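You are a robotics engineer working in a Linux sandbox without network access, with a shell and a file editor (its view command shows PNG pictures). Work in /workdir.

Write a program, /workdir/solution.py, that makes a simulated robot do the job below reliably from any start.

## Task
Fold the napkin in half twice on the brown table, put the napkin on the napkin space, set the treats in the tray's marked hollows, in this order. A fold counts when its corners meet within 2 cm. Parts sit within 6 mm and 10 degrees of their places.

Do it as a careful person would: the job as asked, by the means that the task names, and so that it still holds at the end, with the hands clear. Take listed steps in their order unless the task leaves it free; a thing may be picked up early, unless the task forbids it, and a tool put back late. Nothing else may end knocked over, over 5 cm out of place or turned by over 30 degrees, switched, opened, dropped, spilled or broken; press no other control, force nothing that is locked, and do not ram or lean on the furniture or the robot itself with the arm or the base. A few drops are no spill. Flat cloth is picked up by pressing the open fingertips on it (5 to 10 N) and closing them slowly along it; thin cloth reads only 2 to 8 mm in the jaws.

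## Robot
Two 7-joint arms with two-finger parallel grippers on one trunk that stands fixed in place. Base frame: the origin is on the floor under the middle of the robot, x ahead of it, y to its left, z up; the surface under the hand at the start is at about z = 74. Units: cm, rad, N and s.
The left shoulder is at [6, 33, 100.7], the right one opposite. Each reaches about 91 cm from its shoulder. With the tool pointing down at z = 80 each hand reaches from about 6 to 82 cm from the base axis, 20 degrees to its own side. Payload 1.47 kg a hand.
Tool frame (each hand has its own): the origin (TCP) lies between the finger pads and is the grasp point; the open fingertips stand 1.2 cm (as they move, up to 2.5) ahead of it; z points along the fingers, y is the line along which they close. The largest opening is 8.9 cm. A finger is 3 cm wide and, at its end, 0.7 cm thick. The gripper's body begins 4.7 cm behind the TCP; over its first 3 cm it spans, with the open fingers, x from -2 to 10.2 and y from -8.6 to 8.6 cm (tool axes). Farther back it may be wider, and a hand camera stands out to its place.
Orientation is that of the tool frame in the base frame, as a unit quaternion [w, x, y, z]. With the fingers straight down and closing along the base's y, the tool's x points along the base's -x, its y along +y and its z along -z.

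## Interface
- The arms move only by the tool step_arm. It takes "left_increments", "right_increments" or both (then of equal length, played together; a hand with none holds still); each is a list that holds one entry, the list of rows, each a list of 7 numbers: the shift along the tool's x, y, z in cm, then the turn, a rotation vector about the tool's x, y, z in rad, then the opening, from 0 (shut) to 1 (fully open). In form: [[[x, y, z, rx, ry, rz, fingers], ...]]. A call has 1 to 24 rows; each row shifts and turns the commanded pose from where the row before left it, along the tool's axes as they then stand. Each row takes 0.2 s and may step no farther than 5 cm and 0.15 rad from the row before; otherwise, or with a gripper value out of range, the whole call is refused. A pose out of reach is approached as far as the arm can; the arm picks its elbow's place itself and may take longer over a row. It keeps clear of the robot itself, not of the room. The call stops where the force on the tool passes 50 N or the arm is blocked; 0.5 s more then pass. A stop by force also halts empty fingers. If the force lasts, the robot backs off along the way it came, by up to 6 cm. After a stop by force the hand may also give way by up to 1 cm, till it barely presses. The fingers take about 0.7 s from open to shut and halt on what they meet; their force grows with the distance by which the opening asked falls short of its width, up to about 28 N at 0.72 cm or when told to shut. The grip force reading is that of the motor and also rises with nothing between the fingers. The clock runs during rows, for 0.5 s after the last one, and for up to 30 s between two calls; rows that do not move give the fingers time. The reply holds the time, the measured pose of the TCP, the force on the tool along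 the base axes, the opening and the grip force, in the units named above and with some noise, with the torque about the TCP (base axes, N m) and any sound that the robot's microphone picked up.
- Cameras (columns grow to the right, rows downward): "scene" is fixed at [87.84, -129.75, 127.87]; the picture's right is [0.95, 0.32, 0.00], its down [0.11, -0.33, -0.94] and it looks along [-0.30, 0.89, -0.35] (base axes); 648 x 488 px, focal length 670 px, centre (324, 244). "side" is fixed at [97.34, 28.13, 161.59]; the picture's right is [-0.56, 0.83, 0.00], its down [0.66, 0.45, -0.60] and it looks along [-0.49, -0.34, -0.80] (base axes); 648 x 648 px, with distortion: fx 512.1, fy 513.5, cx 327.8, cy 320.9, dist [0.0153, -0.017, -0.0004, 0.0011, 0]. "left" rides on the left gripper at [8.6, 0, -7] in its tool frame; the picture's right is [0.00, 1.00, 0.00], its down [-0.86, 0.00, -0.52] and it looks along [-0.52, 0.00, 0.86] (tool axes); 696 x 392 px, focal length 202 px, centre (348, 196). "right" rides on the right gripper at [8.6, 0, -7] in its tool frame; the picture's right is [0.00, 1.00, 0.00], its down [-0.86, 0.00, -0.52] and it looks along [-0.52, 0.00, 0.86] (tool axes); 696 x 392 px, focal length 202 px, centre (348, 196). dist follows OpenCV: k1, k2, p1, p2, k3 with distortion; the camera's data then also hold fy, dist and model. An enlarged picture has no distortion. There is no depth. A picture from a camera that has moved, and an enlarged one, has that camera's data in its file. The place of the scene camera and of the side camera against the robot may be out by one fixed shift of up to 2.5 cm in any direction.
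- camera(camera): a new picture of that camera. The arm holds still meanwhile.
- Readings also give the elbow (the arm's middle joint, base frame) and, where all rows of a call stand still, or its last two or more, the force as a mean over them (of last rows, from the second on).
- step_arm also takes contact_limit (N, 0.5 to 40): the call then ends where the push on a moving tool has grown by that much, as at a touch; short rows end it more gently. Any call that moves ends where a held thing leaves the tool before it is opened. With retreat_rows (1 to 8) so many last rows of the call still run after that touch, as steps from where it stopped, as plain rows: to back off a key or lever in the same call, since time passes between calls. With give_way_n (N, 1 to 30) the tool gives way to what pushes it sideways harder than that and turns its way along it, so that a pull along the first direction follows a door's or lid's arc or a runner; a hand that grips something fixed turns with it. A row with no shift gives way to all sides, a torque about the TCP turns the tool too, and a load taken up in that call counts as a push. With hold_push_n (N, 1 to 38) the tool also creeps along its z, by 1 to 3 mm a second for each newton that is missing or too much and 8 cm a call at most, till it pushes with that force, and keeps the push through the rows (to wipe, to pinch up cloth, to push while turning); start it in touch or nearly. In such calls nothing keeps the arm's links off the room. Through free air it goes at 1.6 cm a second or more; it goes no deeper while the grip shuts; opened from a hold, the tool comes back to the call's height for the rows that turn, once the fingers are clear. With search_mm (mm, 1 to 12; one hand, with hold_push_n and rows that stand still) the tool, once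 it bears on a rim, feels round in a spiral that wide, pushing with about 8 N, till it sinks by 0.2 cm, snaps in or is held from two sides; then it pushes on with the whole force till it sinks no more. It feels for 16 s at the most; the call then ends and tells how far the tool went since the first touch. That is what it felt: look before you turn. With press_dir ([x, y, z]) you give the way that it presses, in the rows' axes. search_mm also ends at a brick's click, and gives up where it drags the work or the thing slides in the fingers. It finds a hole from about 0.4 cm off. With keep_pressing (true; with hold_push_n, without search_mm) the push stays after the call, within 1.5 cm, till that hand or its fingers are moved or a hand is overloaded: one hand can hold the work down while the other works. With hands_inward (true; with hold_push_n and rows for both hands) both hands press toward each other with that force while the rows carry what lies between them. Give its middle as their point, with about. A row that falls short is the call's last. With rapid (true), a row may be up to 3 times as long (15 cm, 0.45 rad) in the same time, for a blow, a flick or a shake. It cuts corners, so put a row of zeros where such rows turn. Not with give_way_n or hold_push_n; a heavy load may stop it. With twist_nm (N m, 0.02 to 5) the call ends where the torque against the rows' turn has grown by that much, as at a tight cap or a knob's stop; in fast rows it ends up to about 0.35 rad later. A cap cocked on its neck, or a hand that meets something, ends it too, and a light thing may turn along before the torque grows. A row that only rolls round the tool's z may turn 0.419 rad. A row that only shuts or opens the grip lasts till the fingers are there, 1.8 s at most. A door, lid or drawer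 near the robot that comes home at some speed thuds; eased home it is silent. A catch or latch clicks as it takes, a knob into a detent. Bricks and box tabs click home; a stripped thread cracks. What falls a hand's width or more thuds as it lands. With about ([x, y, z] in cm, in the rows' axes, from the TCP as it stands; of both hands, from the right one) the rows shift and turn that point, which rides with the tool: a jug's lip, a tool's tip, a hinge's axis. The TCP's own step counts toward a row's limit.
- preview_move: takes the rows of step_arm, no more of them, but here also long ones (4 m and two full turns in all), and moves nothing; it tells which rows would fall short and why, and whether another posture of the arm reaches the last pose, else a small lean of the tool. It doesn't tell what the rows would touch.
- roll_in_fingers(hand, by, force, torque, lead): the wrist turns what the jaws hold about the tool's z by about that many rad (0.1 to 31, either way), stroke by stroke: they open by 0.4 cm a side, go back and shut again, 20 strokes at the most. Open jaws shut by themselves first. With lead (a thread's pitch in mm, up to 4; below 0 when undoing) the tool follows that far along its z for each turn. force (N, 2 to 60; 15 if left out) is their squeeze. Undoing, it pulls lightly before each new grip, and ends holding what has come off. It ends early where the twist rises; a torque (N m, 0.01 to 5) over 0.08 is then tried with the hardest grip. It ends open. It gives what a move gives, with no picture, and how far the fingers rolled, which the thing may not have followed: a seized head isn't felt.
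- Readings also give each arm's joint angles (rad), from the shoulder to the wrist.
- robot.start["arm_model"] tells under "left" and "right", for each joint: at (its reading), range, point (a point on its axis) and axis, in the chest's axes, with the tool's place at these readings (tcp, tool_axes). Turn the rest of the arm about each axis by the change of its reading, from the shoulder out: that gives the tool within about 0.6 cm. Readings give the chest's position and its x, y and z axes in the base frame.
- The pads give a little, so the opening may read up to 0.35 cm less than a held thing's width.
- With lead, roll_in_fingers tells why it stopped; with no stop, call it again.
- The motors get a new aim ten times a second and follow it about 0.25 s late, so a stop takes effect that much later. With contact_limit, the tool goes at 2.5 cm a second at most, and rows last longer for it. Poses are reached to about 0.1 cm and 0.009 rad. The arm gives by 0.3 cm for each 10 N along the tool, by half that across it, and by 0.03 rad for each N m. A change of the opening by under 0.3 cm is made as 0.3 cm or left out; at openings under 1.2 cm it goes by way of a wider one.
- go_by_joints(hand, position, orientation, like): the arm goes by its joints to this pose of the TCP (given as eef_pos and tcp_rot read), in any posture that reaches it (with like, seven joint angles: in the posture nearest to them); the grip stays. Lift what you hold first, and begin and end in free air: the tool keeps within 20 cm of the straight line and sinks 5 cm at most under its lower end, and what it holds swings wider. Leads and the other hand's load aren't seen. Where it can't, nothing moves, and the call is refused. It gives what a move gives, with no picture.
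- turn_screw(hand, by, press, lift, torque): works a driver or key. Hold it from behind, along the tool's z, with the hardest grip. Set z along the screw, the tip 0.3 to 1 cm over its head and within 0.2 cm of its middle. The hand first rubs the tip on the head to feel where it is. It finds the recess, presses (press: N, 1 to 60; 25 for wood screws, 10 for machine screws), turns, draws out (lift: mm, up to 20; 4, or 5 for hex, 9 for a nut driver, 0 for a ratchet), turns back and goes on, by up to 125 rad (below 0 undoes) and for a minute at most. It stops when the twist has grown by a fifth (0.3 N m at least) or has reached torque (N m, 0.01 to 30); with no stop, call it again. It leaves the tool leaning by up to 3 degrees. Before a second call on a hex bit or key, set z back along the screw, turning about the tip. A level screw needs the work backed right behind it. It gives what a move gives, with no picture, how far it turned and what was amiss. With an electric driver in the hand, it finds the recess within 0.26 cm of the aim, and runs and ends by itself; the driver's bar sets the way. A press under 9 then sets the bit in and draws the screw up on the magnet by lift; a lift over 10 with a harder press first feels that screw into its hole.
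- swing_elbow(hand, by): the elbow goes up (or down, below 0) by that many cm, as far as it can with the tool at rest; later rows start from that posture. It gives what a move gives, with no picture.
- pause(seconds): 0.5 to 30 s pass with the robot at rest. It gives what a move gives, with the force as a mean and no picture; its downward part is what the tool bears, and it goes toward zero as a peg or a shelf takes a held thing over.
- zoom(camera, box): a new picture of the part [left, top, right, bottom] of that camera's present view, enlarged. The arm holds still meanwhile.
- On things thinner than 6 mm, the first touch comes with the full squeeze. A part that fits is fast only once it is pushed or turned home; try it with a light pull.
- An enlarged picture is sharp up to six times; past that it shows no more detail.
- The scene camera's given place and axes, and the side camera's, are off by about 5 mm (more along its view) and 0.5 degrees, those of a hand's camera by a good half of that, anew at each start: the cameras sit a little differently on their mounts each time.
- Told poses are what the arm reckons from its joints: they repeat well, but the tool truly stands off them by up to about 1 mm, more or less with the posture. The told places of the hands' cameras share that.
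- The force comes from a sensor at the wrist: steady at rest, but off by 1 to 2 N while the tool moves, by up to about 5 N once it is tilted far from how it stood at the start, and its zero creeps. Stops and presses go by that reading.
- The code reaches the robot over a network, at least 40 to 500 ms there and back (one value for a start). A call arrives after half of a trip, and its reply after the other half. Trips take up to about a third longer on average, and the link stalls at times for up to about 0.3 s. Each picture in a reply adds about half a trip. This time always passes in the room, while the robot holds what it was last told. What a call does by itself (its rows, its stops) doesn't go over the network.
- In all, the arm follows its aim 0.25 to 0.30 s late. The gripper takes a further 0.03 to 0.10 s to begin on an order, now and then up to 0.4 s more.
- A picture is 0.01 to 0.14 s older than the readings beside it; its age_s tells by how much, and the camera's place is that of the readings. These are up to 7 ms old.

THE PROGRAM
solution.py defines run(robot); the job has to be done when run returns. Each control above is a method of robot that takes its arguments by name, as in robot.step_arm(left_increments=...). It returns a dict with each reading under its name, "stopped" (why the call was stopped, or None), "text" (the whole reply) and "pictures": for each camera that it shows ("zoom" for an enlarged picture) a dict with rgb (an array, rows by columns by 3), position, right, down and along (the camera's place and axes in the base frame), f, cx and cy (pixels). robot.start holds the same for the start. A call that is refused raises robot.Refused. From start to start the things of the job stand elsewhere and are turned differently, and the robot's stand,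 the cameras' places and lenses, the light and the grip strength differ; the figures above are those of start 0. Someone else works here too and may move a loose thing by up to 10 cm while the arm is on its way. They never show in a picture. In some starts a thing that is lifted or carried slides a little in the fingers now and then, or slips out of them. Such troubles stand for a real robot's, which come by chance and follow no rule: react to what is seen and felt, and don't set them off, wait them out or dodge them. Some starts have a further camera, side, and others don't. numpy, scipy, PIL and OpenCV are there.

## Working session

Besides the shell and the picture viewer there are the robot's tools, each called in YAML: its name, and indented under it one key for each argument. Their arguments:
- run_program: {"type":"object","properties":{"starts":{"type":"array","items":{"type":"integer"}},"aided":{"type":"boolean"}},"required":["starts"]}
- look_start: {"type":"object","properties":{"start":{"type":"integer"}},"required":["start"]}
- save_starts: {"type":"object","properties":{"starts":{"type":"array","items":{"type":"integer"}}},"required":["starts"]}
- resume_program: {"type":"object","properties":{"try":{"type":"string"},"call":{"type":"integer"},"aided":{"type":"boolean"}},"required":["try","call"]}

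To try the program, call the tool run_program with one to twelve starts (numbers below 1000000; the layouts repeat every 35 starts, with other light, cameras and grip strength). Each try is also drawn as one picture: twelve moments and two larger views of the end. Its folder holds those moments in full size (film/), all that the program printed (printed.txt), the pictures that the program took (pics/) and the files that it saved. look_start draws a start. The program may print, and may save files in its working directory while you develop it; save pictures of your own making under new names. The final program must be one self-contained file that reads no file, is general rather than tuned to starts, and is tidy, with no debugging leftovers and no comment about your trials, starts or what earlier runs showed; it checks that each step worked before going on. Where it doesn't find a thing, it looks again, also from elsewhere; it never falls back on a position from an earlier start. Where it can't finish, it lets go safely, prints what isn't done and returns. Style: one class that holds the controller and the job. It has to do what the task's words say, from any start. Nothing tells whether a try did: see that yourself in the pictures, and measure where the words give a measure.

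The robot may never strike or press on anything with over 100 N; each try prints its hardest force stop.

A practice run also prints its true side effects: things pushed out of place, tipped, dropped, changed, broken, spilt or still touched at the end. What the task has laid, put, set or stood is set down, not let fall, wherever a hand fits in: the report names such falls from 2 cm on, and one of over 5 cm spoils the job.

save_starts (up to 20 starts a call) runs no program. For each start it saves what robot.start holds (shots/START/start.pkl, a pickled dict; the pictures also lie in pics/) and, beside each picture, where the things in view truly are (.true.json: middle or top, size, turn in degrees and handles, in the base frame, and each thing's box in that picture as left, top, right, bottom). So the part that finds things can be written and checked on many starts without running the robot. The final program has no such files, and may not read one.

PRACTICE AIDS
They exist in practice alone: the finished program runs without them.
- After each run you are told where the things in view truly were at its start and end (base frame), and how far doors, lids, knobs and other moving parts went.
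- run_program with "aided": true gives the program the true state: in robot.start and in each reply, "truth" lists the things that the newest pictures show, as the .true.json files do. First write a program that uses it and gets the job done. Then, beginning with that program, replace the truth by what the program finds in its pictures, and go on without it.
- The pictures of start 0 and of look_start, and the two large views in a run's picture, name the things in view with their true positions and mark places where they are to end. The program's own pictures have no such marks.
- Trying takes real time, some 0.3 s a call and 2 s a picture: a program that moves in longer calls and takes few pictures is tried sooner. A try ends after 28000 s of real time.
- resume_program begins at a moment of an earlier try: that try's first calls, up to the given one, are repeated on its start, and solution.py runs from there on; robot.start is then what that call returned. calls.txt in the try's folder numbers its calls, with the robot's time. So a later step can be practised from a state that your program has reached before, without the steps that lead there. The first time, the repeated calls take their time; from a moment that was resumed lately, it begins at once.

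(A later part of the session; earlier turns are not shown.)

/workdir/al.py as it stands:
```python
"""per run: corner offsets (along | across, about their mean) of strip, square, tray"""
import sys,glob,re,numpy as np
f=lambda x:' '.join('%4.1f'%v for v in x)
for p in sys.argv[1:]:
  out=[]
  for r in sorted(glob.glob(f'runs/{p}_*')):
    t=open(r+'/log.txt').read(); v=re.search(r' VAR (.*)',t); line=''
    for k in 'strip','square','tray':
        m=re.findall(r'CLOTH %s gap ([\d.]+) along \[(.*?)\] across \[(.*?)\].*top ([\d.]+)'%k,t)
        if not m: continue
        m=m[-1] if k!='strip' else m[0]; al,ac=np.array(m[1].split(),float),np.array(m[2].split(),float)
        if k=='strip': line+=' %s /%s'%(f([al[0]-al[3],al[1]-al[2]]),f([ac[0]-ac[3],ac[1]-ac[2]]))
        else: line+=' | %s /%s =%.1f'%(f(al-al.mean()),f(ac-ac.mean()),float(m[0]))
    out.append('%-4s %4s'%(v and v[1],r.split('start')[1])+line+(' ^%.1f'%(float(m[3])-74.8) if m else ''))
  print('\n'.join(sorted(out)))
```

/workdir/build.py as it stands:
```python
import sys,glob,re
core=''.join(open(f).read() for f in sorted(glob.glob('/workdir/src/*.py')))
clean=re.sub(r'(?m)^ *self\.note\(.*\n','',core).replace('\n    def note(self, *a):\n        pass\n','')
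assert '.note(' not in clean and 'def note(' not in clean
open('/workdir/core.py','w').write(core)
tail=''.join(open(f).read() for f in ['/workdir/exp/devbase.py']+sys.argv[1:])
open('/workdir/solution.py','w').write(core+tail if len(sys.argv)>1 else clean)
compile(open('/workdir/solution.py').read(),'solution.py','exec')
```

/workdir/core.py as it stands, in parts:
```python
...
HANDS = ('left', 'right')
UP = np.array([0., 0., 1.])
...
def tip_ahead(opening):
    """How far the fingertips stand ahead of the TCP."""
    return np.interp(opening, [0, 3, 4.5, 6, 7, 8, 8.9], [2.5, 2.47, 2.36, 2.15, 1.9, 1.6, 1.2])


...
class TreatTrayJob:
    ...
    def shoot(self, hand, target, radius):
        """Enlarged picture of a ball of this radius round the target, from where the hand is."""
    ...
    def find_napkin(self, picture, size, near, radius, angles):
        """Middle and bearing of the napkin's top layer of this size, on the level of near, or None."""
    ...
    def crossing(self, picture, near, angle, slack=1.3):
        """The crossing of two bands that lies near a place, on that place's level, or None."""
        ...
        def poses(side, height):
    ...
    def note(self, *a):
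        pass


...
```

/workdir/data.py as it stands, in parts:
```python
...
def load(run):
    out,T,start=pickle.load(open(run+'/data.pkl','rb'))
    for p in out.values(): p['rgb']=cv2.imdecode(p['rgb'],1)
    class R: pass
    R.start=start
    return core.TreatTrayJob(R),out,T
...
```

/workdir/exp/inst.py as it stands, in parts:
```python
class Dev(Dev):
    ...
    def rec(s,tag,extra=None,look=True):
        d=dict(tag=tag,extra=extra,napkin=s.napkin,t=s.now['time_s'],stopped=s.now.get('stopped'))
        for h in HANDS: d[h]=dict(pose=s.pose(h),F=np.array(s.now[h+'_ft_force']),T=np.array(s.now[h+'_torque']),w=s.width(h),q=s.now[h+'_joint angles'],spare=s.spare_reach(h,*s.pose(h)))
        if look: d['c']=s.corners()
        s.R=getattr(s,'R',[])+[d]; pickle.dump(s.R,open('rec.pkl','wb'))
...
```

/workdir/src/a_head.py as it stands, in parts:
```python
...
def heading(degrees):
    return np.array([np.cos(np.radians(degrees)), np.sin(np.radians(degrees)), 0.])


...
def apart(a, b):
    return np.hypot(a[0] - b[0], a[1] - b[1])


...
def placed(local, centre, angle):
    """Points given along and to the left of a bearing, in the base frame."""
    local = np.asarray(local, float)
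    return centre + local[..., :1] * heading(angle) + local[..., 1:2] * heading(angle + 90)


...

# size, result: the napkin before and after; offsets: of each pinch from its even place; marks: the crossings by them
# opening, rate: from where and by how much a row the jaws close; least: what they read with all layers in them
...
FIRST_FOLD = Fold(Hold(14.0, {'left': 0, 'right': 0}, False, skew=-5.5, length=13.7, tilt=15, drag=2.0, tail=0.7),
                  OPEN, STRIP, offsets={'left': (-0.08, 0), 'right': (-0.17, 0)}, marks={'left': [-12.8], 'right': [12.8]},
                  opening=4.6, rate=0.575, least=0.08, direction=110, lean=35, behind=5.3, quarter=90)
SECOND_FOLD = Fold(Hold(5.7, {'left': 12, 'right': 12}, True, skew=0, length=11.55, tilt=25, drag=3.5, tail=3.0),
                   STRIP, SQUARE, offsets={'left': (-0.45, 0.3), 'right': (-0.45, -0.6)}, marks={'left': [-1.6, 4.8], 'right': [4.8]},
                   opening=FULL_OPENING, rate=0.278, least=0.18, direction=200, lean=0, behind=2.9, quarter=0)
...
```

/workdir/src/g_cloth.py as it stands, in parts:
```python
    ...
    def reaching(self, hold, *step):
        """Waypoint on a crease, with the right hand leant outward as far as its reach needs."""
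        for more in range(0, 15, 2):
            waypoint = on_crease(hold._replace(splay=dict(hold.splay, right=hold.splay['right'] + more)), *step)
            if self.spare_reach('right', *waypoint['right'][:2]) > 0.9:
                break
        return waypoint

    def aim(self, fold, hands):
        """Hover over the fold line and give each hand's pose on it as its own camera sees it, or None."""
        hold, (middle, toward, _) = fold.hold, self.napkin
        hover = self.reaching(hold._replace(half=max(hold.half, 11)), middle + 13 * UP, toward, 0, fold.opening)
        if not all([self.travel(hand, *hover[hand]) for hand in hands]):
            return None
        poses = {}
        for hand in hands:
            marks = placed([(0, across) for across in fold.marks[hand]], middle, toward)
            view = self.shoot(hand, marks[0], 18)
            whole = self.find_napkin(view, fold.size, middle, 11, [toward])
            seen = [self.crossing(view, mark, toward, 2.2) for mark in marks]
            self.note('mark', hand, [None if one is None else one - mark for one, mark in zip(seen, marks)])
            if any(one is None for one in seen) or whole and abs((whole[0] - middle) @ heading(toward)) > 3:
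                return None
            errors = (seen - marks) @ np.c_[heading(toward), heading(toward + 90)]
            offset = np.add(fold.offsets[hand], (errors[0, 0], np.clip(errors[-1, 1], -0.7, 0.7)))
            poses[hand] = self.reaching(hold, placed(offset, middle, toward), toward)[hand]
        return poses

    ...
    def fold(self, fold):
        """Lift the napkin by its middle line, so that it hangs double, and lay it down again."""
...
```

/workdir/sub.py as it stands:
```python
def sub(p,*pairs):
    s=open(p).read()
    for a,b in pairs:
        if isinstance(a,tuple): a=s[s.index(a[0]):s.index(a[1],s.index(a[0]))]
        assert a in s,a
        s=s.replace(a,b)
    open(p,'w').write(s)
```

View /workdir/v/m.png

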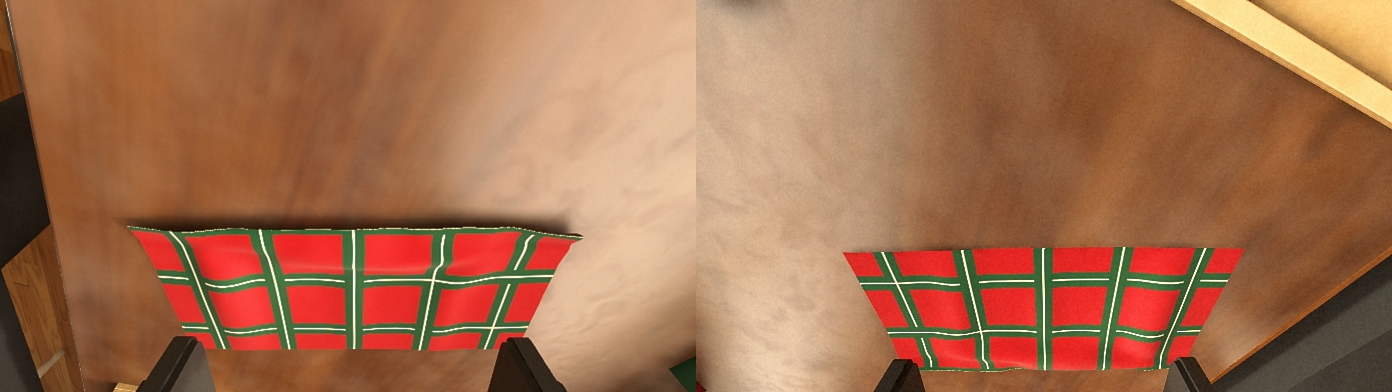

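```bash
cd /workdir && python - <<'E'
from sub import sub
sub('src/a_head.py',
 ("marks={'left': [-12.8], 'right': [12.8]},","marks={'left': (-12.8, 0.7), 'right': (12.8, 0.7)},"),
 ("marks={'left': [-1.6, 4.8], 'right': [4.8]},","marks={'left': (-1.6, 0), 'right': (4.8, 0.7)},"),
 ("marks: the crossings by them","\n# marks: the crossing by each pinch, and how far it may shift that along the crease (not at all where the cloth bulges)"))
sub('src/g_cloth.py',
 (("            marks = placed([(0, across)","            poses[hand] = self.reaching(hold, placed(offset"),
"""            mark, leeway = placed((0, fold.marks[hand][0]), middle, toward), fold.marks[hand][1]
            view = self.shoot(hand, mark, 18)
            whole, seen = self.find_napkin(view, fold.size, middle, 11, [toward]), self.crossing(view, mark, toward, 2.2)
            self.note('mark', hand, None if seen is None else (seen, seen - mark))
            if seen is None or whole and apart(whole[0], middle) > 3:
                return None
            along, across = (seen - mark) @ np.c_[heading(toward), heading(toward + 90)]
            offset = np.add(fold.offsets[hand], (along, np.clip(across, -leeway, leeway)))
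"""))
E
grep -h " napkin (32.00 16" runs/054_*/log.txt | head -12; python build.py exp/inst.py
```

```text
45|82 napkin (32.00 16.00) 0.88 [49.02 26.22 74.  ] 204.67
51|93 napkin (32.00 16.00) 0.81 [48.72 26.38 74.  ] 204.67
52|93 napkin (32.00 16.00) 0.83 [48.8  26.42 74.  ] 204.67
44|88 napkin (32.00 16.00) 0.83 [49.26 12.73 74.  ] 199.83
50|99 napkin (32.00 16.00) 0.81 [49.5  12.57 74.  ] 199.83
51|99 napkin (32.00 16.00) 0.83 [49.08 13.01 74.  ] 199.83
45|106 napkin (32.00 16.00) 0.84 [48.47 10.92 74.  ] 199.60
51|119 napkin (32.00 16.00) 0.78 [48.47 10.5  74.  ] 199.60
52|119 napkin (32.00 16.00) 0.84 [48.46 11.17 74.  ] 199.60
45|89 napkin (32.00 16.00) 0.86 [53.1  26.84 74.  ] 194.39
51|100 napkin (32.00 16.00) 0.79 [53.35 27.02 74.  ] 194.39
52|100 napkin (32.00 16.00) 0.79 [53.04 27.02 74.  ] 194.39
```

run_program:
  starts: [1421,1456,1422,1457,1431,1466,1401,1436,1410,1445,1428,1459]
  aided: true

```text
start 1421: the program ran to its end; ended at 166 s after 83 calls; force stops 0; side effects: none; picture: runs/055_start1421/film.png
truly, at the start (base frame, cm): napkin middle [58.4, 36.6, 74.2], its own corners [[37.9, 45.6, 74.0], [48.7, 16.4, 74.0], [78.8, 27.1, 74.1], [67.8, 57.1, 74.0]], 100% lying open; brown table top [71.0, 10.0, 74.0], turned -90.0 degrees; napkin space top [48.3, -30.0, 74.8], turned 87.0 degrees; wooden treat tray middle [48.8, -20.9, 74.9], turned 87.0 degrees; small milk bottle middle [73.5, -41.7, 79.2], turned -170.0 degrees; mince pie middle [70.3, -4.6, 75.4], turned -76.0 degrees; small orange middle [89.9, -20.7, 76.2], turned 149.0 degrees; small apple middle [72.2, -14.3, 76.4], turned 92.0 degrees; carrot middle [62.0, 7.8, 75.1], turned -27.0 degrees
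truly, at the end (base frame, cm): napkin middle [53.3, 28.3, 74.1], its own corners [[32.9, 37.9, 73.5], [43.7, 7.9, 74.0], [73.7, 18.7, 74.1], [62.9, 48.7, 74.0]], 100% lying open; brown table top [71.0, 10.0, 74.0], turned -90.0 degrees; napkin space top [48.3, -30.0, 74.8], turned 87.0 degrees; wooden treat tray middle [48.8, -20.9, 74.9], turned 87.0 degrees; small milk bottle middle [73.5, -41.7, 79.2], turned -170.0 degrees; mince pie middle [70.3, -4.6, 75.4], turned -76.0 degrees; small orange middle [89.9, -20.7, 76.2], turned 149.0 degrees; small apple middle [72.2, -14.3, 76.4], turned 92.0 degrees; carrot middle [62.0, 7.8, 75.1], turned -27.0 degrees
0 open 45.1 open 45.1 open 45.1 open 45.1 open 45.1 real 193
EXC Failed('I cannot get hold of the napkin')

start 1456: the program ran to its end; ended at 148 s after 85 calls; force stops 0; side effects: none; picture: runs/055_start1456/film.png
truly, at the start (base frame, cm): napkin middle [58.4, 36.6, 74.2], its own corners [[37.9, 45.6, 74.0], [48.7, 16.4, 74.0], [78.8, 27.1, 74.1], [67.8, 57.1, 74.0]], 100% lying open; brown table top [71.0, 10.0, 74.0], turned -90.0 degrees; napkin space top [48.3, -30.0, 74.8], turned 87.0 degrees; wooden treat tray middle [48.8, -20.9, 74.9], turned 87.0 degrees; small milk bottle middle [73.5, -41.7, 79.2], turned -170.0 degrees; mince pie middle [70.3, -4.6, 75.4], turned -76.0 degrees; small orange middle [89.9, -20.7, 76.2], turned 149.0 degrees; small apple middle [72.2, -14.3, 76.4], turned 92.0 degrees; carrot middle [62.0, 7.8, 75.1], turned -27.0 degrees
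truly, at the end (base frame, cm): napkin middle [52.8, 27.4, 74.1], its own corners [[32.5, 37.0, 73.0], [43.1, 7.0, 74.0], [73.2, 17.9, 74.1], [62.4, 47.9, 74.0]], 100% lying open; brown table top [71.0, 10.0, 74.0], turned -90.0 degrees; napkin space top [48.3, -30.0, 74.8], turned 87.0 degrees; wooden treat tray middle [48.8, -20.9, 74.9], turned 87.0 degrees; small milk bottle middle [73.5, -41.7, 79.2], turned -170.0 degrees; mince pie middle [70.3, -4.6, 75.4], turned -76.0 degrees; small orange middle [89.9, -20.7, 76.2], turned 149.0 degrees; small apple middle [72.2, -14.3, 76.4], turned 92.0 degrees; carrot middle [62.0, 7.8, 75.1], turned -27.0 degrees
1 open 45.2 open 45.2 open 45.2 open 45.2 open 45.2 real 215
EXC Failed('I cannot get hold of the napkin')

start 1422: the program ran to its end; ended at 124 s after 78 calls; force stops 0; side effects: none; picture: runs/055_start1422/film.png
truly, at the start (base frame, cm): napkin middle [52.0, 27.6, 74.2], its own corners [[34.3, 41.3, 74.0], [37.7, 10.4, 74.0], [69.6, 13.5, 74.1], [66.0, 45.2, 74.0]], 100% lying open; brown table top [61.0, 5.0, 74.0], turned -90.0 degrees; napkin space top [41.6, -8.6, 74.8], turned -88.0 degrees; wooden treat tray middle [41.9, -17.8, 74.9], turned -88.0 degrees; small milk bottle middle [55.6, -43.3, 79.2], turned -176.0 degrees; mince pie middle [72.7, 9.1, 75.4], turned -95.0 degrees; small orange middle [59.3, -10.7, 76.2], turned -115.0 degrees; small apple middle [69.3, -31.8, 76.4], turned -48.0 degrees; carrot middle [61.3, 0.8, 75.1], turned -35.0 degrees; blue greeting card middle [87.0, 17.0, 79.3], turned -81.0 degrees; green greeting card middle [87.0, 33.0, 79.3], turned -96.0 degrees
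truly, at the end (base frame, cm): napkin middle [52.0, 27.6, 74.2], its own corners [[34.3, 41.3, 74.0], [37.7, 10.4, 74.0], [69.6, 13.5, 74.1], [66.0, 45.2, 74.0]], 100% lying open; brown table top [61.0, 5.0, 74.0], turned -90.0 degrees; napkin space top [41.6, -8.6, 74.8], turned -88.0 degrees; wooden treat tray middle [41.9, -17.8, 74.9], turned -88.0 degrees; small milk bottle middle [55.6, -43.3, 79.2], turned -176.0 degrees; mince pie middle [72.7, 9.1, 75.4], turned -95.0 degrees; small orange middle [59.3, -10.7, 76.2], turned -115.0 degrees; small apple middle [69.3, -31.8, 76.4], turned -48.0 degrees; carrot middle [61.3, 0.8, 75.1], turned -35.0 degrees
0 open 44.9 open 44.9 open 44.9 open 44.9 real 170
EXC Failed('I cannot get hold of the napkin')

start 1457: the program ran to its end; ended at 277 s after 130 calls; force stops 0; side effects: none; picture: runs/055_start1457/film.png
truly, at the start (base frame, cm): napkin middle [52.0, 27.6, 74.2], its own corners [[34.3, 41.3, 74.0], [37.7, 10.4, 74.0], [69.6, 13.5, 74.1], [66.0, 45.2, 74.0]], 100% lying open; brown table top [61.0, 5.0, 74.0], turned -90.0 degrees; napkin space top [41.6, -8.6, 74.8], turned -88.0 degrees; wooden treat tray middle [41.9, -17.8, 74.9], turned -88.0 degrees; small milk bottle middle [55.6, -43.3, 79.2], turned -176.0 degrees; mince pie middle [72.7, 9.1, 75.4], turned -95.0 degrees; small orange middle [59.3, -10.7, 76.2], turned -115.0 degrees; small apple middle [69.3, -31.8, 76.4], turned -48.0 degrees; carrot middle [61.3, 0.8, 75.1], turned -35.0 degrees; white greeting card middle [87.0, -41.0, 79.3], turned -106.0 degrees
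truly, at the end (base frame, cm): napkin middle [41.5, -8.7, 75.5], its own corners [[48.3, -1.5, 74.8], [47.4, -0.6, 75.0], [48.0, -2.3, 74.8], [48.5, -1.4, 75.0]], 20% lying open; brown table top [61.0, 5.0, 74.0], turned -90.0 degrees; napkin space top [41.6, -8.6, 74.8], turned -88.0 degrees; wooden treat tray middle [41.9, -17.8, 74.9], turned -88.0 degrees; small milk bottle middle [55.6, -43.3, 79.2], turned -176.0 degrees; mince pie middle [72.7, 9.1, 75.4], turned -95.0 degrees; small orange middle [59.3, -10.7, 76.2], turned -115.0 degrees; small apple middle [69.3, -31.8, 76.4], turned -48.0 degrees; carrot middle [61.3, 0.8, 75.1], turned -35.0 degrees
1 open 44.9 open 44.9 open 44.9 strip 0.3 square 1.6 square 1.6 tray 1.8 real 556

start 1431: the program ran to its end; ended at 124 s after 77 calls; force stops 0; side effects: none; picture: runs/055_start1431/film.png
truly, at the start (base frame, cm): napkin middle [51.2, 17.0, 74.2], its own corners [[37.0, 34.3, 74.0], [33.5, 3.4, 74.0], [65.2, -0.7, 74.1], [68.8, 31.1, 74.0]], 100% lying open; brown table top [61.0, -5.0, 74.0], turned -90.0 degrees; napkin space top [42.7, -28.6, 74.8], turned -93.0 degrees; wooden treat tray middle [42.2, -37.7, 74.9], turned -93.0 degrees; small milk bottle middle [71.3, -17.2, 79.2], turned 85.0 degrees; mince pie middle [63.7, -31.0, 75.4], turned 139.0 degrees; small orange middle [60.9, -50.4, 76.2], turned 44.0 degrees; small apple middle [73.5, -38.9, 76.4], turned 166.0 degrees; carrot middle [52.9, -8.8, 75.1], turned 2.0 degrees
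truly, at the end (base frame, cm): napkin middle [51.2, 17.0, 74.2], its own corners [[37.0, 34.3, 74.0], [33.5, 3.4, 74.0], [65.2, -0.7, 74.1], [68.8, 31.1, 74.0]], 100% lying open; brown table top [61.0, -5.0, 74.0], turned -90.0 degrees; napkin space top [42.7, -28.6, 74.8], turned -93.0 degrees; wooden treat tray middle [42.2, -37.7, 74.9], turned -93.0 degrees; small milk bottle middle [71.3, -17.2, 79.2], turned 85.0 degrees; mince pie middle [63.7, -31.0, 75.4], turned 139.0 degrees; small orange middle [60.9, -50.4, 76.2], turned 44.0 degrees; small apple middle [73.5, -38.9, 76.4], turned 166.0 degrees; carrot middle [52.9, -8.8, 75.1], turned 2.0 degrees
0 open 44.9 open 44.9 open 44.9 open 44.9 real 174
EXC Failed('I cannot get hold of the napkin')

start 1466: the program ran to its end; ended at 120 s after 78 calls; force stops 0; side effects: none; picture: runs/055_start1466/film.png
truly, at the start (base frame, cm): napkin middle [51.2, 17.0, 74.2], its own corners [[37.0, 34.3, 74.0], [33.5, 3.4, 74.0], [65.2, -0.7, 74.1], [68.8, 31.1, 74.0]], 100% lying open; brown table top [61.0, -5.0, 74.0], turned -90.0 degrees; napkin space top [42.7, -28.6, 74.8], turned -93.0 degrees; wooden treat tray middle [42.2, -37.7, 74.9], turned -93.0 degrees; small milk bottle middle [71.3, -17.2, 79.2], turned 85.0 degrees; mince pie middle [63.7, -31.0, 75.4], turned 139.0 degrees; small orange middle [60.9, -50.4, 76.2], turned 44.0 degrees; small apple middle [73.5, -38.9, 76.4], turned 166.0 degrees; carrot middle [52.9, -8.8, 75.1], turned 2.0 degrees
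truly, at the end (base frame, cm): napkin middle [51.2, 17.0, 74.2], its own corners [[37.0, 34.3, 74.0], [33.5, 3.4, 74.0], [65.2, -0.7, 74.1], [68.8, 31.1, 74.0]], 100% lying open; brown table top [61.0, -5.0, 74.0], turned -90.0 degrees; napkin space top [42.7, -28.6, 74.8], turned -93.0 degrees; wooden treat tray middle [42.2, -37.7, 74.9], turned -93.0 degrees; small milk bottle middle [71.3, -17.2, 79.2], turned 85.0 degrees; mince pie middle [63.7, -31.0, 75.4], turned 139.0 degrees; small orange middle [60.9, -50.4, 76.2], turned 44.0 degrees; small apple middle [73.5, -38.9, 76.4], turned 166.0 degrees; carrot middle [52.9, -8.8, 75.1], turned 2.0 degrees
1 open 44.9 open 44.9 open 44.9 open 44.9 real 179
EXC Failed('I cannot get hold of the napkin')

start 1401: the program ran to its end; ended at 172 s after 91 calls; force stops 0; side effects: none; picture: runs/055_start1401/film.png
truly, at the start (base frame, cm): napkin middle [60.2, 21.5, 74.2], its own corners [[44.2, 37.1, 74.0], [44.1, 6.0, 74.0], [76.0, 5.5, 74.1], [76.1, 37.4, 74.0]], 100% lying open; brown table top [66.0, 0.0, 74.0], turned -90.0 degrees; napkin space top [48.7, -19.2, 74.8], turned -96.0 degrees; wooden treat tray middle [47.8, -28.3, 74.9], turned -96.0 degrees; small milk bottle middle [67.2, -16.0, 79.2], turned 75.0 degrees; mince pie middle [55.4, 0.3, 75.4], turned 78.0 degrees; small orange middle [66.8, -49.7, 76.2], turned 23.0 degrees; small apple middle [85.2, -27.5, 76.4], turned -6.0 degrees; carrot middle [74.0, -5.0, 75.1], turned 7.0 degrees
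truly, at the end (base frame, cm): napkin middle [48.9, -19.2, 75.4], its own corners [[41.7, -12.0, 74.8], [42.8, -11.1, 74.8], [42.4, -11.3, 74.8], [42.1, -12.1, 75.2]], 22% lying open; brown table top [66.0, 0.0, 74.0], turned -90.0 degrees; napkin space top [48.7, -19.2, 74.8], turned -96.0 degrees; wooden treat tray middle [47.8, -28.3, 74.9], turned -96.0 degrees; small milk bottle middle [67.2, -16.0, 79.2], turned 75.0 degrees; mince pie middle [55.4, 0.3, 75.4], turned 78.0 degrees; small orange middle [66.8, -49.7, 76.2], turned 23.0 degrees; small apple middle [85.2, -27.5, 76.4], turned -6.0 degrees; carrot middle [74.0, -5.0, 75.1], turned 7.0 degrees
0 strip 0.5 square 1.5 square 1.5 tray 1.4 real 490

start 1436: the program ran to its end; ended at 113 s after 77 calls; force stops 0; side effects: none; picture: runs/055_start1436/film.png
truly, at the start (base frame, cm): napkin middle [60.2, 21.5, 74.2], its own corners [[44.2, 37.1, 74.0], [44.1, 6.0, 74.0], [76.0, 5.5, 74.1], [76.1, 37.4, 74.0]], 100% lying open; brown table top [66.0, 0.0, 74.0], turned -90.0 degrees; napkin space top [48.7, -19.2, 74.8], turned -96.0 degrees; wooden treat tray middle [47.8, -28.3, 74.9], turned -96.0 degrees; small milk bottle middle [67.2, -16.0, 79.2], turned 75.0 degrees; mince pie middle [55.4, 0.3, 75.4], turned 78.0 degrees; small orange middle [66.8, -49.7, 76.2], turned 23.0 degrees; small apple middle [85.2, -27.5, 76.4], turned -6.0 degrees; carrot middle [74.0, -5.0, 75.1], turned 7.0 degrees
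truly, at the end (base frame, cm): napkin middle [60.2, 21.5, 74.2], its own corners [[44.2, 37.1, 74.0], [44.1, 6.0, 74.0], [76.0, 5.5, 74.1], [76.1, 37.4, 74.0]], 100% lying open; brown table top [66.0, 0.0, 74.0], turned -90.0 degrees; napkin space top [48.7, -19.2, 74.8], turned -96.0 degrees; wooden treat tray middle [47.8, -28.3, 74.9], turned -96.0 degrees; small milk bottle middle [67.2, -16.0, 79.2], turned 75.0 degrees; mince pie middle [55.4, 0.3, 75.4], turned 78.0 degrees; small orange middle [66.8, -49.7, 76.2], turned 23.0 degrees; small apple middle [85.2, -27.5, 76.4], turned -6.0 degrees; carrot middle [74.0, -5.0, 75.1], turned 7.0 degrees
1 open 44.8 open 44.8 open 44.8 open 44.8 real 162
EXC Failed('I cannot get hold of the napkin')

start 1410: the program ran to its end; ended at 123 s after 78 calls; force stops 0; side effects: none; picture: runs/055_start1410/film.png
truly, at the start (base frame, cm): napkin middle [58.2, 27.3, 74.2], its own corners [[43.1, 43.8, 74.0], [41.2, 12.5, 74.0], [73.1, 10.9, 74.0], [75.1, 42.1, 74.0]], 100% lying open; brown table top [66.0, 5.0, 74.0], turned -90.0 degrees; napkin space top [50.8, -20.9, 74.8], turned -99.0 degrees; wooden treat tray middle [49.4, -29.9, 74.9], turned -99.0 degrees; small milk bottle middle [70.4, -34.9, 79.2], turned 169.0 degrees; mince pie middle [56.3, -0.7, 75.4], turned -111.0 degrees; small orange middle [72.4, -21.4, 76.2], turned -67.0 degrees; small apple middle [69.4, -11.2, 76.4], turned -137.0 degrees; carrot middle [72.3, 5.8, 75.2], turned -1.0 degrees
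truly, at the end (base frame, cm): napkin middle [58.2, 27.3, 74.2], its own corners [[43.1, 43.8, 74.0], [41.2, 12.5, 74.0], [73.1, 10.9, 74.0], [75.1, 42.1, 74.0]], 100% lying open; brown table top [66.0, 5.0, 74.0], turned -90.0 degrees; napkin space top [50.8, -20.9, 74.8], turned -99.0 degrees; wooden treat tray middle [49.4, -29.9, 74.9], turned -99.0 degrees; small milk bottle middle [70.4, -34.9, 79.2], turned 169.0 degrees; mince pie middle [56.3, -0.7, 75.4], turned -111.0 degrees; small orange middle [72.4, -21.4, 76.2], turned -67.0 degrees; small apple middle [69.4, -11.2, 76.4], turned -137.0 degrees; carrot middle [72.3, 5.8, 75.2], turned -1.0 degrees
0 open 45.0 open 45.0 open 45.0 open 45.0 real 158
EXC Failed('I cannot get hold of the napkin')

start 1445: the program ran to its end; ended at 130 s after 78 calls; force stops 0; side effects: none; picture: runs/055_start1445/film.png
truly, at the start (base frame, cm): napkin middle [58.2, 27.3, 74.2], its own corners [[43.1, 43.8, 74.0], [41.2, 12.5, 74.0], [73.1, 10.9, 74.0], [75.1, 42.1, 74.0]], 100% lying open; brown table top [66.0, 5.0, 74.0], turned -90.0 degrees; napkin space top [50.8, -20.9, 74.8], turned -99.0 degrees; wooden treat tray middle [49.4, -29.9, 74.9], turned -99.0 degrees; small milk bottle middle [70.4, -34.9, 79.2], turned 169.0 degrees; mince pie middle [56.3, -0.7, 75.4], turned -111.0 degrees; small orange middle [72.4, -21.4, 76.2], turned -67.0 degrees; small apple middle [69.4, -11.2, 76.4], turned -137.0 degrees; carrot middle [72.3, 5.8, 75.2], turned -1.0 degrees
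truly, at the end (base frame, cm): napkin middle [58.2, 27.3, 74.2], its own corners [[43.1, 43.8, 74.0], [41.2, 12.5, 74.0], [73.1, 10.9, 74.0], [75.1, 42.1, 74.0]], 100% lying open; brown table top [66.0, 5.0, 74.0], turned -90.0 degrees; napkin space top [50.8, -20.9, 74.8], turned -99.0 degrees; wooden treat tray middle [49.4, -29.9, 74.9], turned -99.0 degrees; small milk bottle middle [70.4, -34.9, 79.2], turned 169.0 degrees; mince pie middle [56.3, -0.7, 75.4], turned -111.0 degrees; small orange middle [72.4, -21.4, 76.2], turned -67.0 degrees; small apple middle [69.4, -11.2, 76.4], turned -137.0 degrees; carrot middle [72.3, 5.8, 75.2], turned -1.0 degrees
1 open 45.0 open 45.0 open 45.0 open 45.0 real 186
EXC Failed('I cannot get hold of the napkin')

start 1428: the program ran to its end; ended at 263 s after 116 calls; force stops 0; side effects: none; picture: runs/055_start1428/film.png
truly, at the start (base frame, cm): napkin middle [57.3, 12.7, 74.2], its own corners [[39.7, 26.6, 74.0], [42.9, -4.4, 74.0], [74.7, -1.6, 74.1], [71.5, 30.2, 74.0]], 100% lying open; brown table top [66.0, -10.0, 74.0], turned -90.0 degrees; napkin space top [45.8, -30.8, 74.8], turned -84.0 degrees; wooden treat tray middle [46.8, -39.9, 74.9], turned -84.0 degrees; small milk bottle middle [77.5, -13.5, 79.2], turned -134.0 degrees; mince pie middle [63.2, -11.4, 75.4], turned -149.0 degrees; small orange middle [68.9, -53.9, 76.2], turned 117.0 degrees; small apple middle [67.6, -25.2, 76.4], turned -160.0 degrees; carrot middle [70.3, -12.4, 75.1], turned -5.0 degrees; blue greeting card middle [92.0, 2.0, 79.3], turned -81.0 degrees; green greeting card middle [92.0, 18.0, 79.3], turned -96.0 degrees
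truly, at the end (base frame, cm): napkin middle [46.3, -31.0, 75.4], its own corners [[52.6, -23.4, 75.0], [51.7, -22.7, 74.8], [52.4, -23.1, 74.8], [53.5, -24.1, 75.6]], 21% lying open; brown table top [66.0, -10.0, 74.0], turned -90.0 degrees; napkin space top [45.8, -30.8, 74.8], turned -84.0 degrees; wooden treat tray middle [46.8, -39.9, 74.9], turned -84.0 degrees; small milk bottle middle [77.5, -13.5, 79.2], turned -134.0 degrees; mince pie middle [63.2, -11.4, 75.4], turned -149.0 degrees; small orange middle [68.9, -53.9, 76.2], turned 117.0 degrees; small apple middle [67.6, -25.2, 76.4], turned -160.0 degrees; carrot middle [70.3, -12.4, 75.1], turned -5.0 degrees
0 open 44.9 open 44.9 strip 0.3 square 2.1 square 2.1 tray 2.4 real 597

start 1459: the program ran to its end; ended at 207 s after 106 calls; force stops 0; side effects: none; picture: runs/055_start1459/film.png
truly, at the start (base frame, cm): napkin middle [51.0, 35.8, 74.2], its own corners [[34.9, 51.3, 74.0], [34.9, 20.2, 74.0], [66.9, 19.8, 74.1], [66.9, 51.8, 74.0]], 100% lying open; brown table top [66.0, 10.0, 74.0], turned -90.0 degrees; napkin space top [51.5, -1.7, 74.8], turned -86.0 degrees; wooden treat tray middle [52.1, -10.8, 74.9], turned -86.0 degrees; small milk bottle middle [79.9, -12.1, 79.2], turned -139.0 degrees; mince pie middle [76.1, -23.2, 75.4], turned 170.0 degrees; small orange middle [67.6, -42.3, 76.2], turned -117.0 degrees; small apple middle [78.4, 9.8, 76.4], turned -69.0 degrees; carrot middle [69.5, 0.5, 75.1], turned 9.0 degrees
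truly, at the end (base frame, cm): napkin middle [51.7, -1.4, 75.3], its own corners [[58.4, 5.7, 75.0], [58.2, 6.1, 75.0], [58.6, 6.3, 74.8], [57.7, 5.6, 75.4]], 20% lying open; brown table top [66.0, 10.0, 74.0], turned -90.0 degrees; napkin space top [51.5, -1.7, 74.8], turned -86.0 degrees; wooden treat tray middle [52.1, -10.8, 74.9], turned -86.0 degrees; small milk bottle middle [79.9, -12.1, 79.2], turned -139.0 degrees; mince pie middle [76.1, -23.2, 75.4], turned 170.0 degrees; small orange middle [67.6, -42.3, 76.2], turned -117.0 degrees; small apple middle [78.4, 9.8, 76.4], turned -69.0 degrees; carrot middle [69.5, 0.5, 75.1], turned 9.0 degrees
1 open 45.0 strip 0.3 square 1.3 square 1.3 tray 1.3 real 477
```

```bash
cd /workdir; grep -h -E " napkin \(|mark" runs/055_start1431/log.txt | head -14; grep -h -E " napkin \(|mark|drawn" runs/055_start1421/log.txt | head -8; grep -h -E " napkin \(|mark" runs/055_start1428/log.txt | head -16
```

```text
4|8 napkin (32.00 32.00) 0.90 [51.31 17.01 74.  ] 173
31|58 napkin (32.00 32.00) 0.62 [51.84 23.34 74.  ] 173
31|58 mark left ([52.56 29.59 74.  ] [-0.31 -0.13  0.  ])
37|65 napkin (32.00 32.00) 0.91 [51.16 16.86 74.  ] 173.00
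43|77 napkin (32.00 32.00) 0.63 [51.03 17.01 74.  ] 173.00
43|77 mark left ([52.54 29.58 74.  ] [-0.18  0.01  0.  ])
44|77 napkin (32.00 32.00) 0.65 [50.51 10.66 74.  ] 173.00
44|77 mark right ([49.69  4.35 74.  ] [0.1 0.2 0. ])
50|85 napkin (32.00 32.00) 0.86 [51.21 16.87 74.  ] 173.00
56|96 napkin (32.00 32.00) 0.63 [51.06 17.02 74.  ] 173.00
56|96 mark left ([52.56 29.59 74.  ] [-0.21  0.02  0.  ])
57|96 napkin (32.00 32.00) 0.63 [50.51 10.67 74.  ] 173.00
57|96 mark right ([49.7   4.36 74.  ] [0.05 0.19 0.  ])
63|104 napkin (32.00 32.00) 0.84 [51.2  16.86 74.  ] 173.00
4|9 napkin (32.00 32.00) 0.89 [58.26 36.19 74.  ] 199
31|68 drawn 9.49 [-5.15 -8.57  0.  ]
34|71 napkin (32.00 32.00) 0.88 [53.34 28.22 74.  ] 199.00
40|85 napkin (32.00 32.00) 0.66 [51.09 34.37 74.  ] 199.00
40|85 mark left ([48.98 40.36 74.  ] [-0.19  0.04  0.  ])
46|95 napkin (32.00 32.00) 0.86 [53.35 28.21 74.  ] 199.00
52|108 napkin (32.00 32.00) 0.66 [51.09 34.36 74.  ] 199.00
52|108 mark left ([48.99 40.35 74.  ] [-0.2   0.04  0.  ])
4|9 napkin (32.00 32.00) 0.88 [57.59 13.   74.  ] 185
31|67 napkin (32.00 32.00) 0.60 [56.57 18.92 74.  ] 185
31|67 mark left ([55.98 25.17 74.  ] [-0.5  -0.58  0.  ])
37|77 napkin (32.00 32.00) 0.85 [57.08 12.93 74.  ] 185.00
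43|91 napkin (32.00 32.00) 0.60 [57.18 12.57 74.  ] 185.00
43|91 mark left ([55.99 25.18 74.  ] [ 0.02 -0.5   0.  ])
44|91 napkin (32.00 32.00) 0.58 [57.65  6.55 74.  ] 185.00
44|91 mark right ([58.22  0.31 74.  ] [0.02 0.13 0.  ])
50|103 napkin (32.00 32.00) 0.83 [57.12 12.94 74.  ] 185.00
56|116 napkin (32.00 32.00) 0.58 [57.14 12.57 74.  ] 185.00
56|116 mark left ([55.97 25.18 74.  ] [-0.03 -0.52  0.  ])
57|116 napkin (32.00 32.00) 0.60 [57.08 12.9  74.  ] 185.00
57|116 mark right ([58.23  0.3  74.  ] [-0.01  0.11  0.  ])
69|151 napkin (32.00 16.00) 0.85 [51.73  6.76 74.  ] 200.39
75|164 napkin (32.00 16.00) 0.80 [51.97  6.33 74.  ] 200.39
75|164 mark left ([51.44  7.72 74.  ] [ 0.27 -0.55  0.  ])
```

```bash
cd /workdir && cat > rec.py <<'E'
import sys,glob,pickle,numpy as np
from core import *
np.set_printoptions(precision=2,suppress=True,linewidth=220,floatmode='fixed')
for r in sorted(glob.glob(f'runs/{sys.argv[1]}_*/rec.pkl')):
    if len(sys.argv)>2 and r.split('start')[1][:-8] not in sys.argv[2:]: continue
    R=pickle.load(open(r,'rb')); k=[i for i,d in enumerate(R) if d['tag']=='above']
    if not k: continue
    z=R[k[0]]; c0=R[k[0]-1]['c']; m,a,_=z['napkin']; B=np.c_[heading(a),heading(a+90),UP]; print(r, 'spare %.1f'%z['right']['spare'])
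    for d in R[k[0]:]:
        if d['tag'] in('lead','seen'): break
        s='%-8s'%d['tag']
        for h in HANDS:
            p,ax=d[h]['pose']; P,AX,_=z['extra'][h]; tip=p+tip_ahead(d[h]['w'])*ax[:,2]-(P+2.5*AX[:,2])
            s+=' | w%.2f %s roll%5.2f F%s T%5.2f'%(d[h]['w'],tip@B,np.degrees(ax[2,1]),((d[h]['F']-z[h]['F'])@B).round(1),(d[h]['T']-z[h]['T'])@ax[:,0])
        if 'c' in d: e=(d['c']-c0)@B; s+='\n      draw %s side %s'%(np.abs(e[:,0]),e[:,1])
        print(s,'STOP' if d['stopped'] else '')
E
python rec.py 055; python al.py 055
```

```text
runs/055_start1401/rec.pkl spare 8.0
above    | w8.85 [-0.11 -0.17  0.83] roll 0.28 F[0.00 0.00 0.00] T 0.00 | w8.85 [-0.01  0.18  0.83] roll 0.02 F[0.00 0.00 0.00] T 0.00 
pressed  | w8.91 [-0.19  0.11  0.06] roll 0.29 F[ 1.60 -1.00  6.90] T 0.11 | w8.88 [-0.10 -0.07  0.06] roll-0.06 F[1.00 1.60 6.10] T-0.13 
closing  | w4.35 [-0.26  0.23  0.06] roll 0.34 F[0.80 1.10 7.50] T 0.19 | w4.44 [-0.11 -0.38  0.05] roll-0.13 F[0.90 0.20 8.10] T-0.14
      draw [2.14 2.27 2.29 2.12] side [-0.02 -0.16 -0.26 -0.12] 
closing  | w0.24 [-0.32  0.14  0.06] roll 0.46 F[0.30 0.10 6.70] T-0.04 | w0.21 [-0.18 -0.27  0.00] roll-0.47 F[0.00 0.70 6.40] T-0.03
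      draw [4.28 4.69 4.77 4.14] side [-0.03  0.01  0.13 -0.21] 
runs/055_start1428/rec.pkl spare 14.3
above    | w8.88 [-0.02 -0.14  0.94] roll-0.18 F[0.00 0.00 0.00] T 0.00 | w8.88 [0.06 0.28 0.83] roll-0.06 F[0.00 0.00 0.00] T 0.00 
pressed  | w8.92 [-0.08  0.20  0.10] roll-0.02 F[ 0.70 -1.00  7.10] T 0.02 | w8.92 [-0.10  0.04  0.10] roll 0.04 F[1.40 1.50 7.20] T-0.18 
closing  | w4.44 [-0.15  0.40  0.08] roll 0.32 F[ 0.90 -0.00  8.90] T 0.16 | w4.44 [-0.11 -0.13  0.07] roll-0.27 F[ 1.80 -0.40  8.20] T-0.24
      draw [2.15 2.38 2.41 2.15] side [ 0.05 -0.08 -0.17  0.05] 
closing  | w0.56 [-0.15  0.28  0.06] roll 0.45 F[-0.00 -0.10  6.90] T 0.03 | w0.24 [-0.10 -0.08  0.04] roll-0.64 F[ 0.20 -0.20  6.70] T-0.04
      draw [4.54 4.68 4.68 4.60] side [0.45 0.03 0.03 0.32] 
runs/055_start1457/rec.pkl spare 3.0
above    | w8.87 [ 0.03 -0.09  0.81] roll 0.02 F[0.00 0.00 0.00] T 0.00 | w8.84 [-0.04  0.13  0.86] roll-0.08 F[0.00 0.00 0.00] T 0.00 
pressed  | w8.91 [-0.09  0.05  0.06] roll 0.31 F[ 1.30 -1.60  8.00] T-0.00 | w8.91 [-0.16 -0.07  0.09] roll-0.08 F[0.80 1.50 5.90] T-0.19 
levelled | w8.91 [-0.11  0.05  0.06] roll 0.22 F[ 1.80 -1.10  8.30] T 0.06 | w8.91 [-0.23 -0.08  0.06] roll 0.27 F[0.30 1.30 6.60] T 0.00 
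levelled | w8.91 [-0.15  0.07  0.07] roll-0.00 F[ 1.00 -0.50  7.80] T-0.06 | w8.91 [-0.23 -0.08  0.06] roll 0.27 F[0.40 1.40 6.60] T 0.01 
closing  | w4.32 [-0.21  0.19  0.08] roll 0.40 F[-0.10  0.80  8.40] T-0.05 | w4.32 [-0.25 -0.25  0.07] roll 0.06 F[0.60 0.50 7.40] T-0.01
      draw [2.16 2.55 2.47 2.11] side [ 0.18 -0.08 -0.13  0.10] 
closing  | w0.24 [-0.21  0.16  0.03] roll 0.16 F[-0.90  0.80  6.80] T-0.02 | w0.20 [-0.26 -0.26  0.05] roll 0.03 F[0.20 0.40 7.10] T-0.03
      draw [4.67 4.75 4.96 4.48] side [ 0.40 -0.13  0.11  0.05] 
runs/055_start1459/rec.pkl spare 1.0
above    | w8.88 [ 0.05 -0.23  0.86] roll-0.04 F[0.00 0.00 0.00] T 0.00 | w8.88 [0.00 0.24 0.82] roll-0.06 F[0.00 0.00 0.00] T 0.00 
pressed  | w8.92 [-0.07  0.05  0.02] roll-0.11 F[ 1.10 -1.30  7.30] T 0.15 | w8.92 [-0.12 -0.19  0.12] roll-0.22 F[1.00 1.50 6.60] T-0.18 
levelled | w8.92 [-0.13  0.03  0.00] roll-0.54 F[ 0.10 -0.90  6.40] T-0.02 | w8.92 [-0.17 -0.24  0.12] roll 0.20 F[0.40 2.10 7.50] T-0.01 
levelled | w8.92 [-0.12  0.04  0.00] roll-0.36 F[ 0.90 -1.00  7.10] T 0.07 | w8.92 [-0.17 -0.24  0.12] roll 0.20 F[0.40 1.90 7.30] T-0.01 
closing  | w4.48 [-0.12  0.12  0.02] roll-0.29 F[ 0.30 -0.20  8.10] T 0.01 | w4.44 [-0.14 -0.49  0.10] roll 0.20 F[-0.20 -0.90  7.90] T-0.01
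      draw [2.08 2.50 2.35 2.14] side [-0.12 -0.15 -0.31 -0.25] 
closing  | w0.18 [-0.10  0.14 -0.02] roll-0.53 F[-0.10 -0.30  6.20] T 0.05 | w0.18 [-0.11 -0.45  0.11] roll 0.22 F[1.50 0.30 8.50] T-0.03
      draw [4.55 4.75 4.56 4.51] side [-0.07 -0.18 -0.25 -0.48] 
0    1401 -0.2 -0.2 /-0.5  0.3 | -0.6  0.5  0.3 -0.2 /-0.6  0.4  0.4 -0.4 =1.5 | -0.6  0.5  0.1 -0.2 /-0.4  0.5  0.3 -0.5 =1.4 ^2.9
0    1410
0    1421
0    1422
0    1428  0.1  0.0 /-0.3 -0.1 |  0.0 -0.7  0.0  0.7 / 0.2 -0.7 -0.0  0.6 =2.1 |  0.1 -0.7 -0.2  0.8 / 0.0 -0.8 -0.1  0.9 =2.4 ^2.4
0    1431
1    1436
1    1445
1    1456
1    1457  0.0  0.1 /-0.3  0.0 |  0.2 -0.8  0.2  0.4 / 0.2 -0.6 -0.0  0.5 =1.6 |  0.1 -0.8  0.9 -0.1 / 0.2 -0.6 -0.0  0.5 =1.8 ^3.6
1    1459  0.3  0.3 /-0.1 -0.1 |  0.2 -0.7 -0.2  0.6 / 0.2 -0.3  0.1 -0.1 =1.3 |  0.2 -0.2 -0.4  0.3 / 0.2 -0.0  0.4 -0.5 =1.3 ^3.7
1    1466
```

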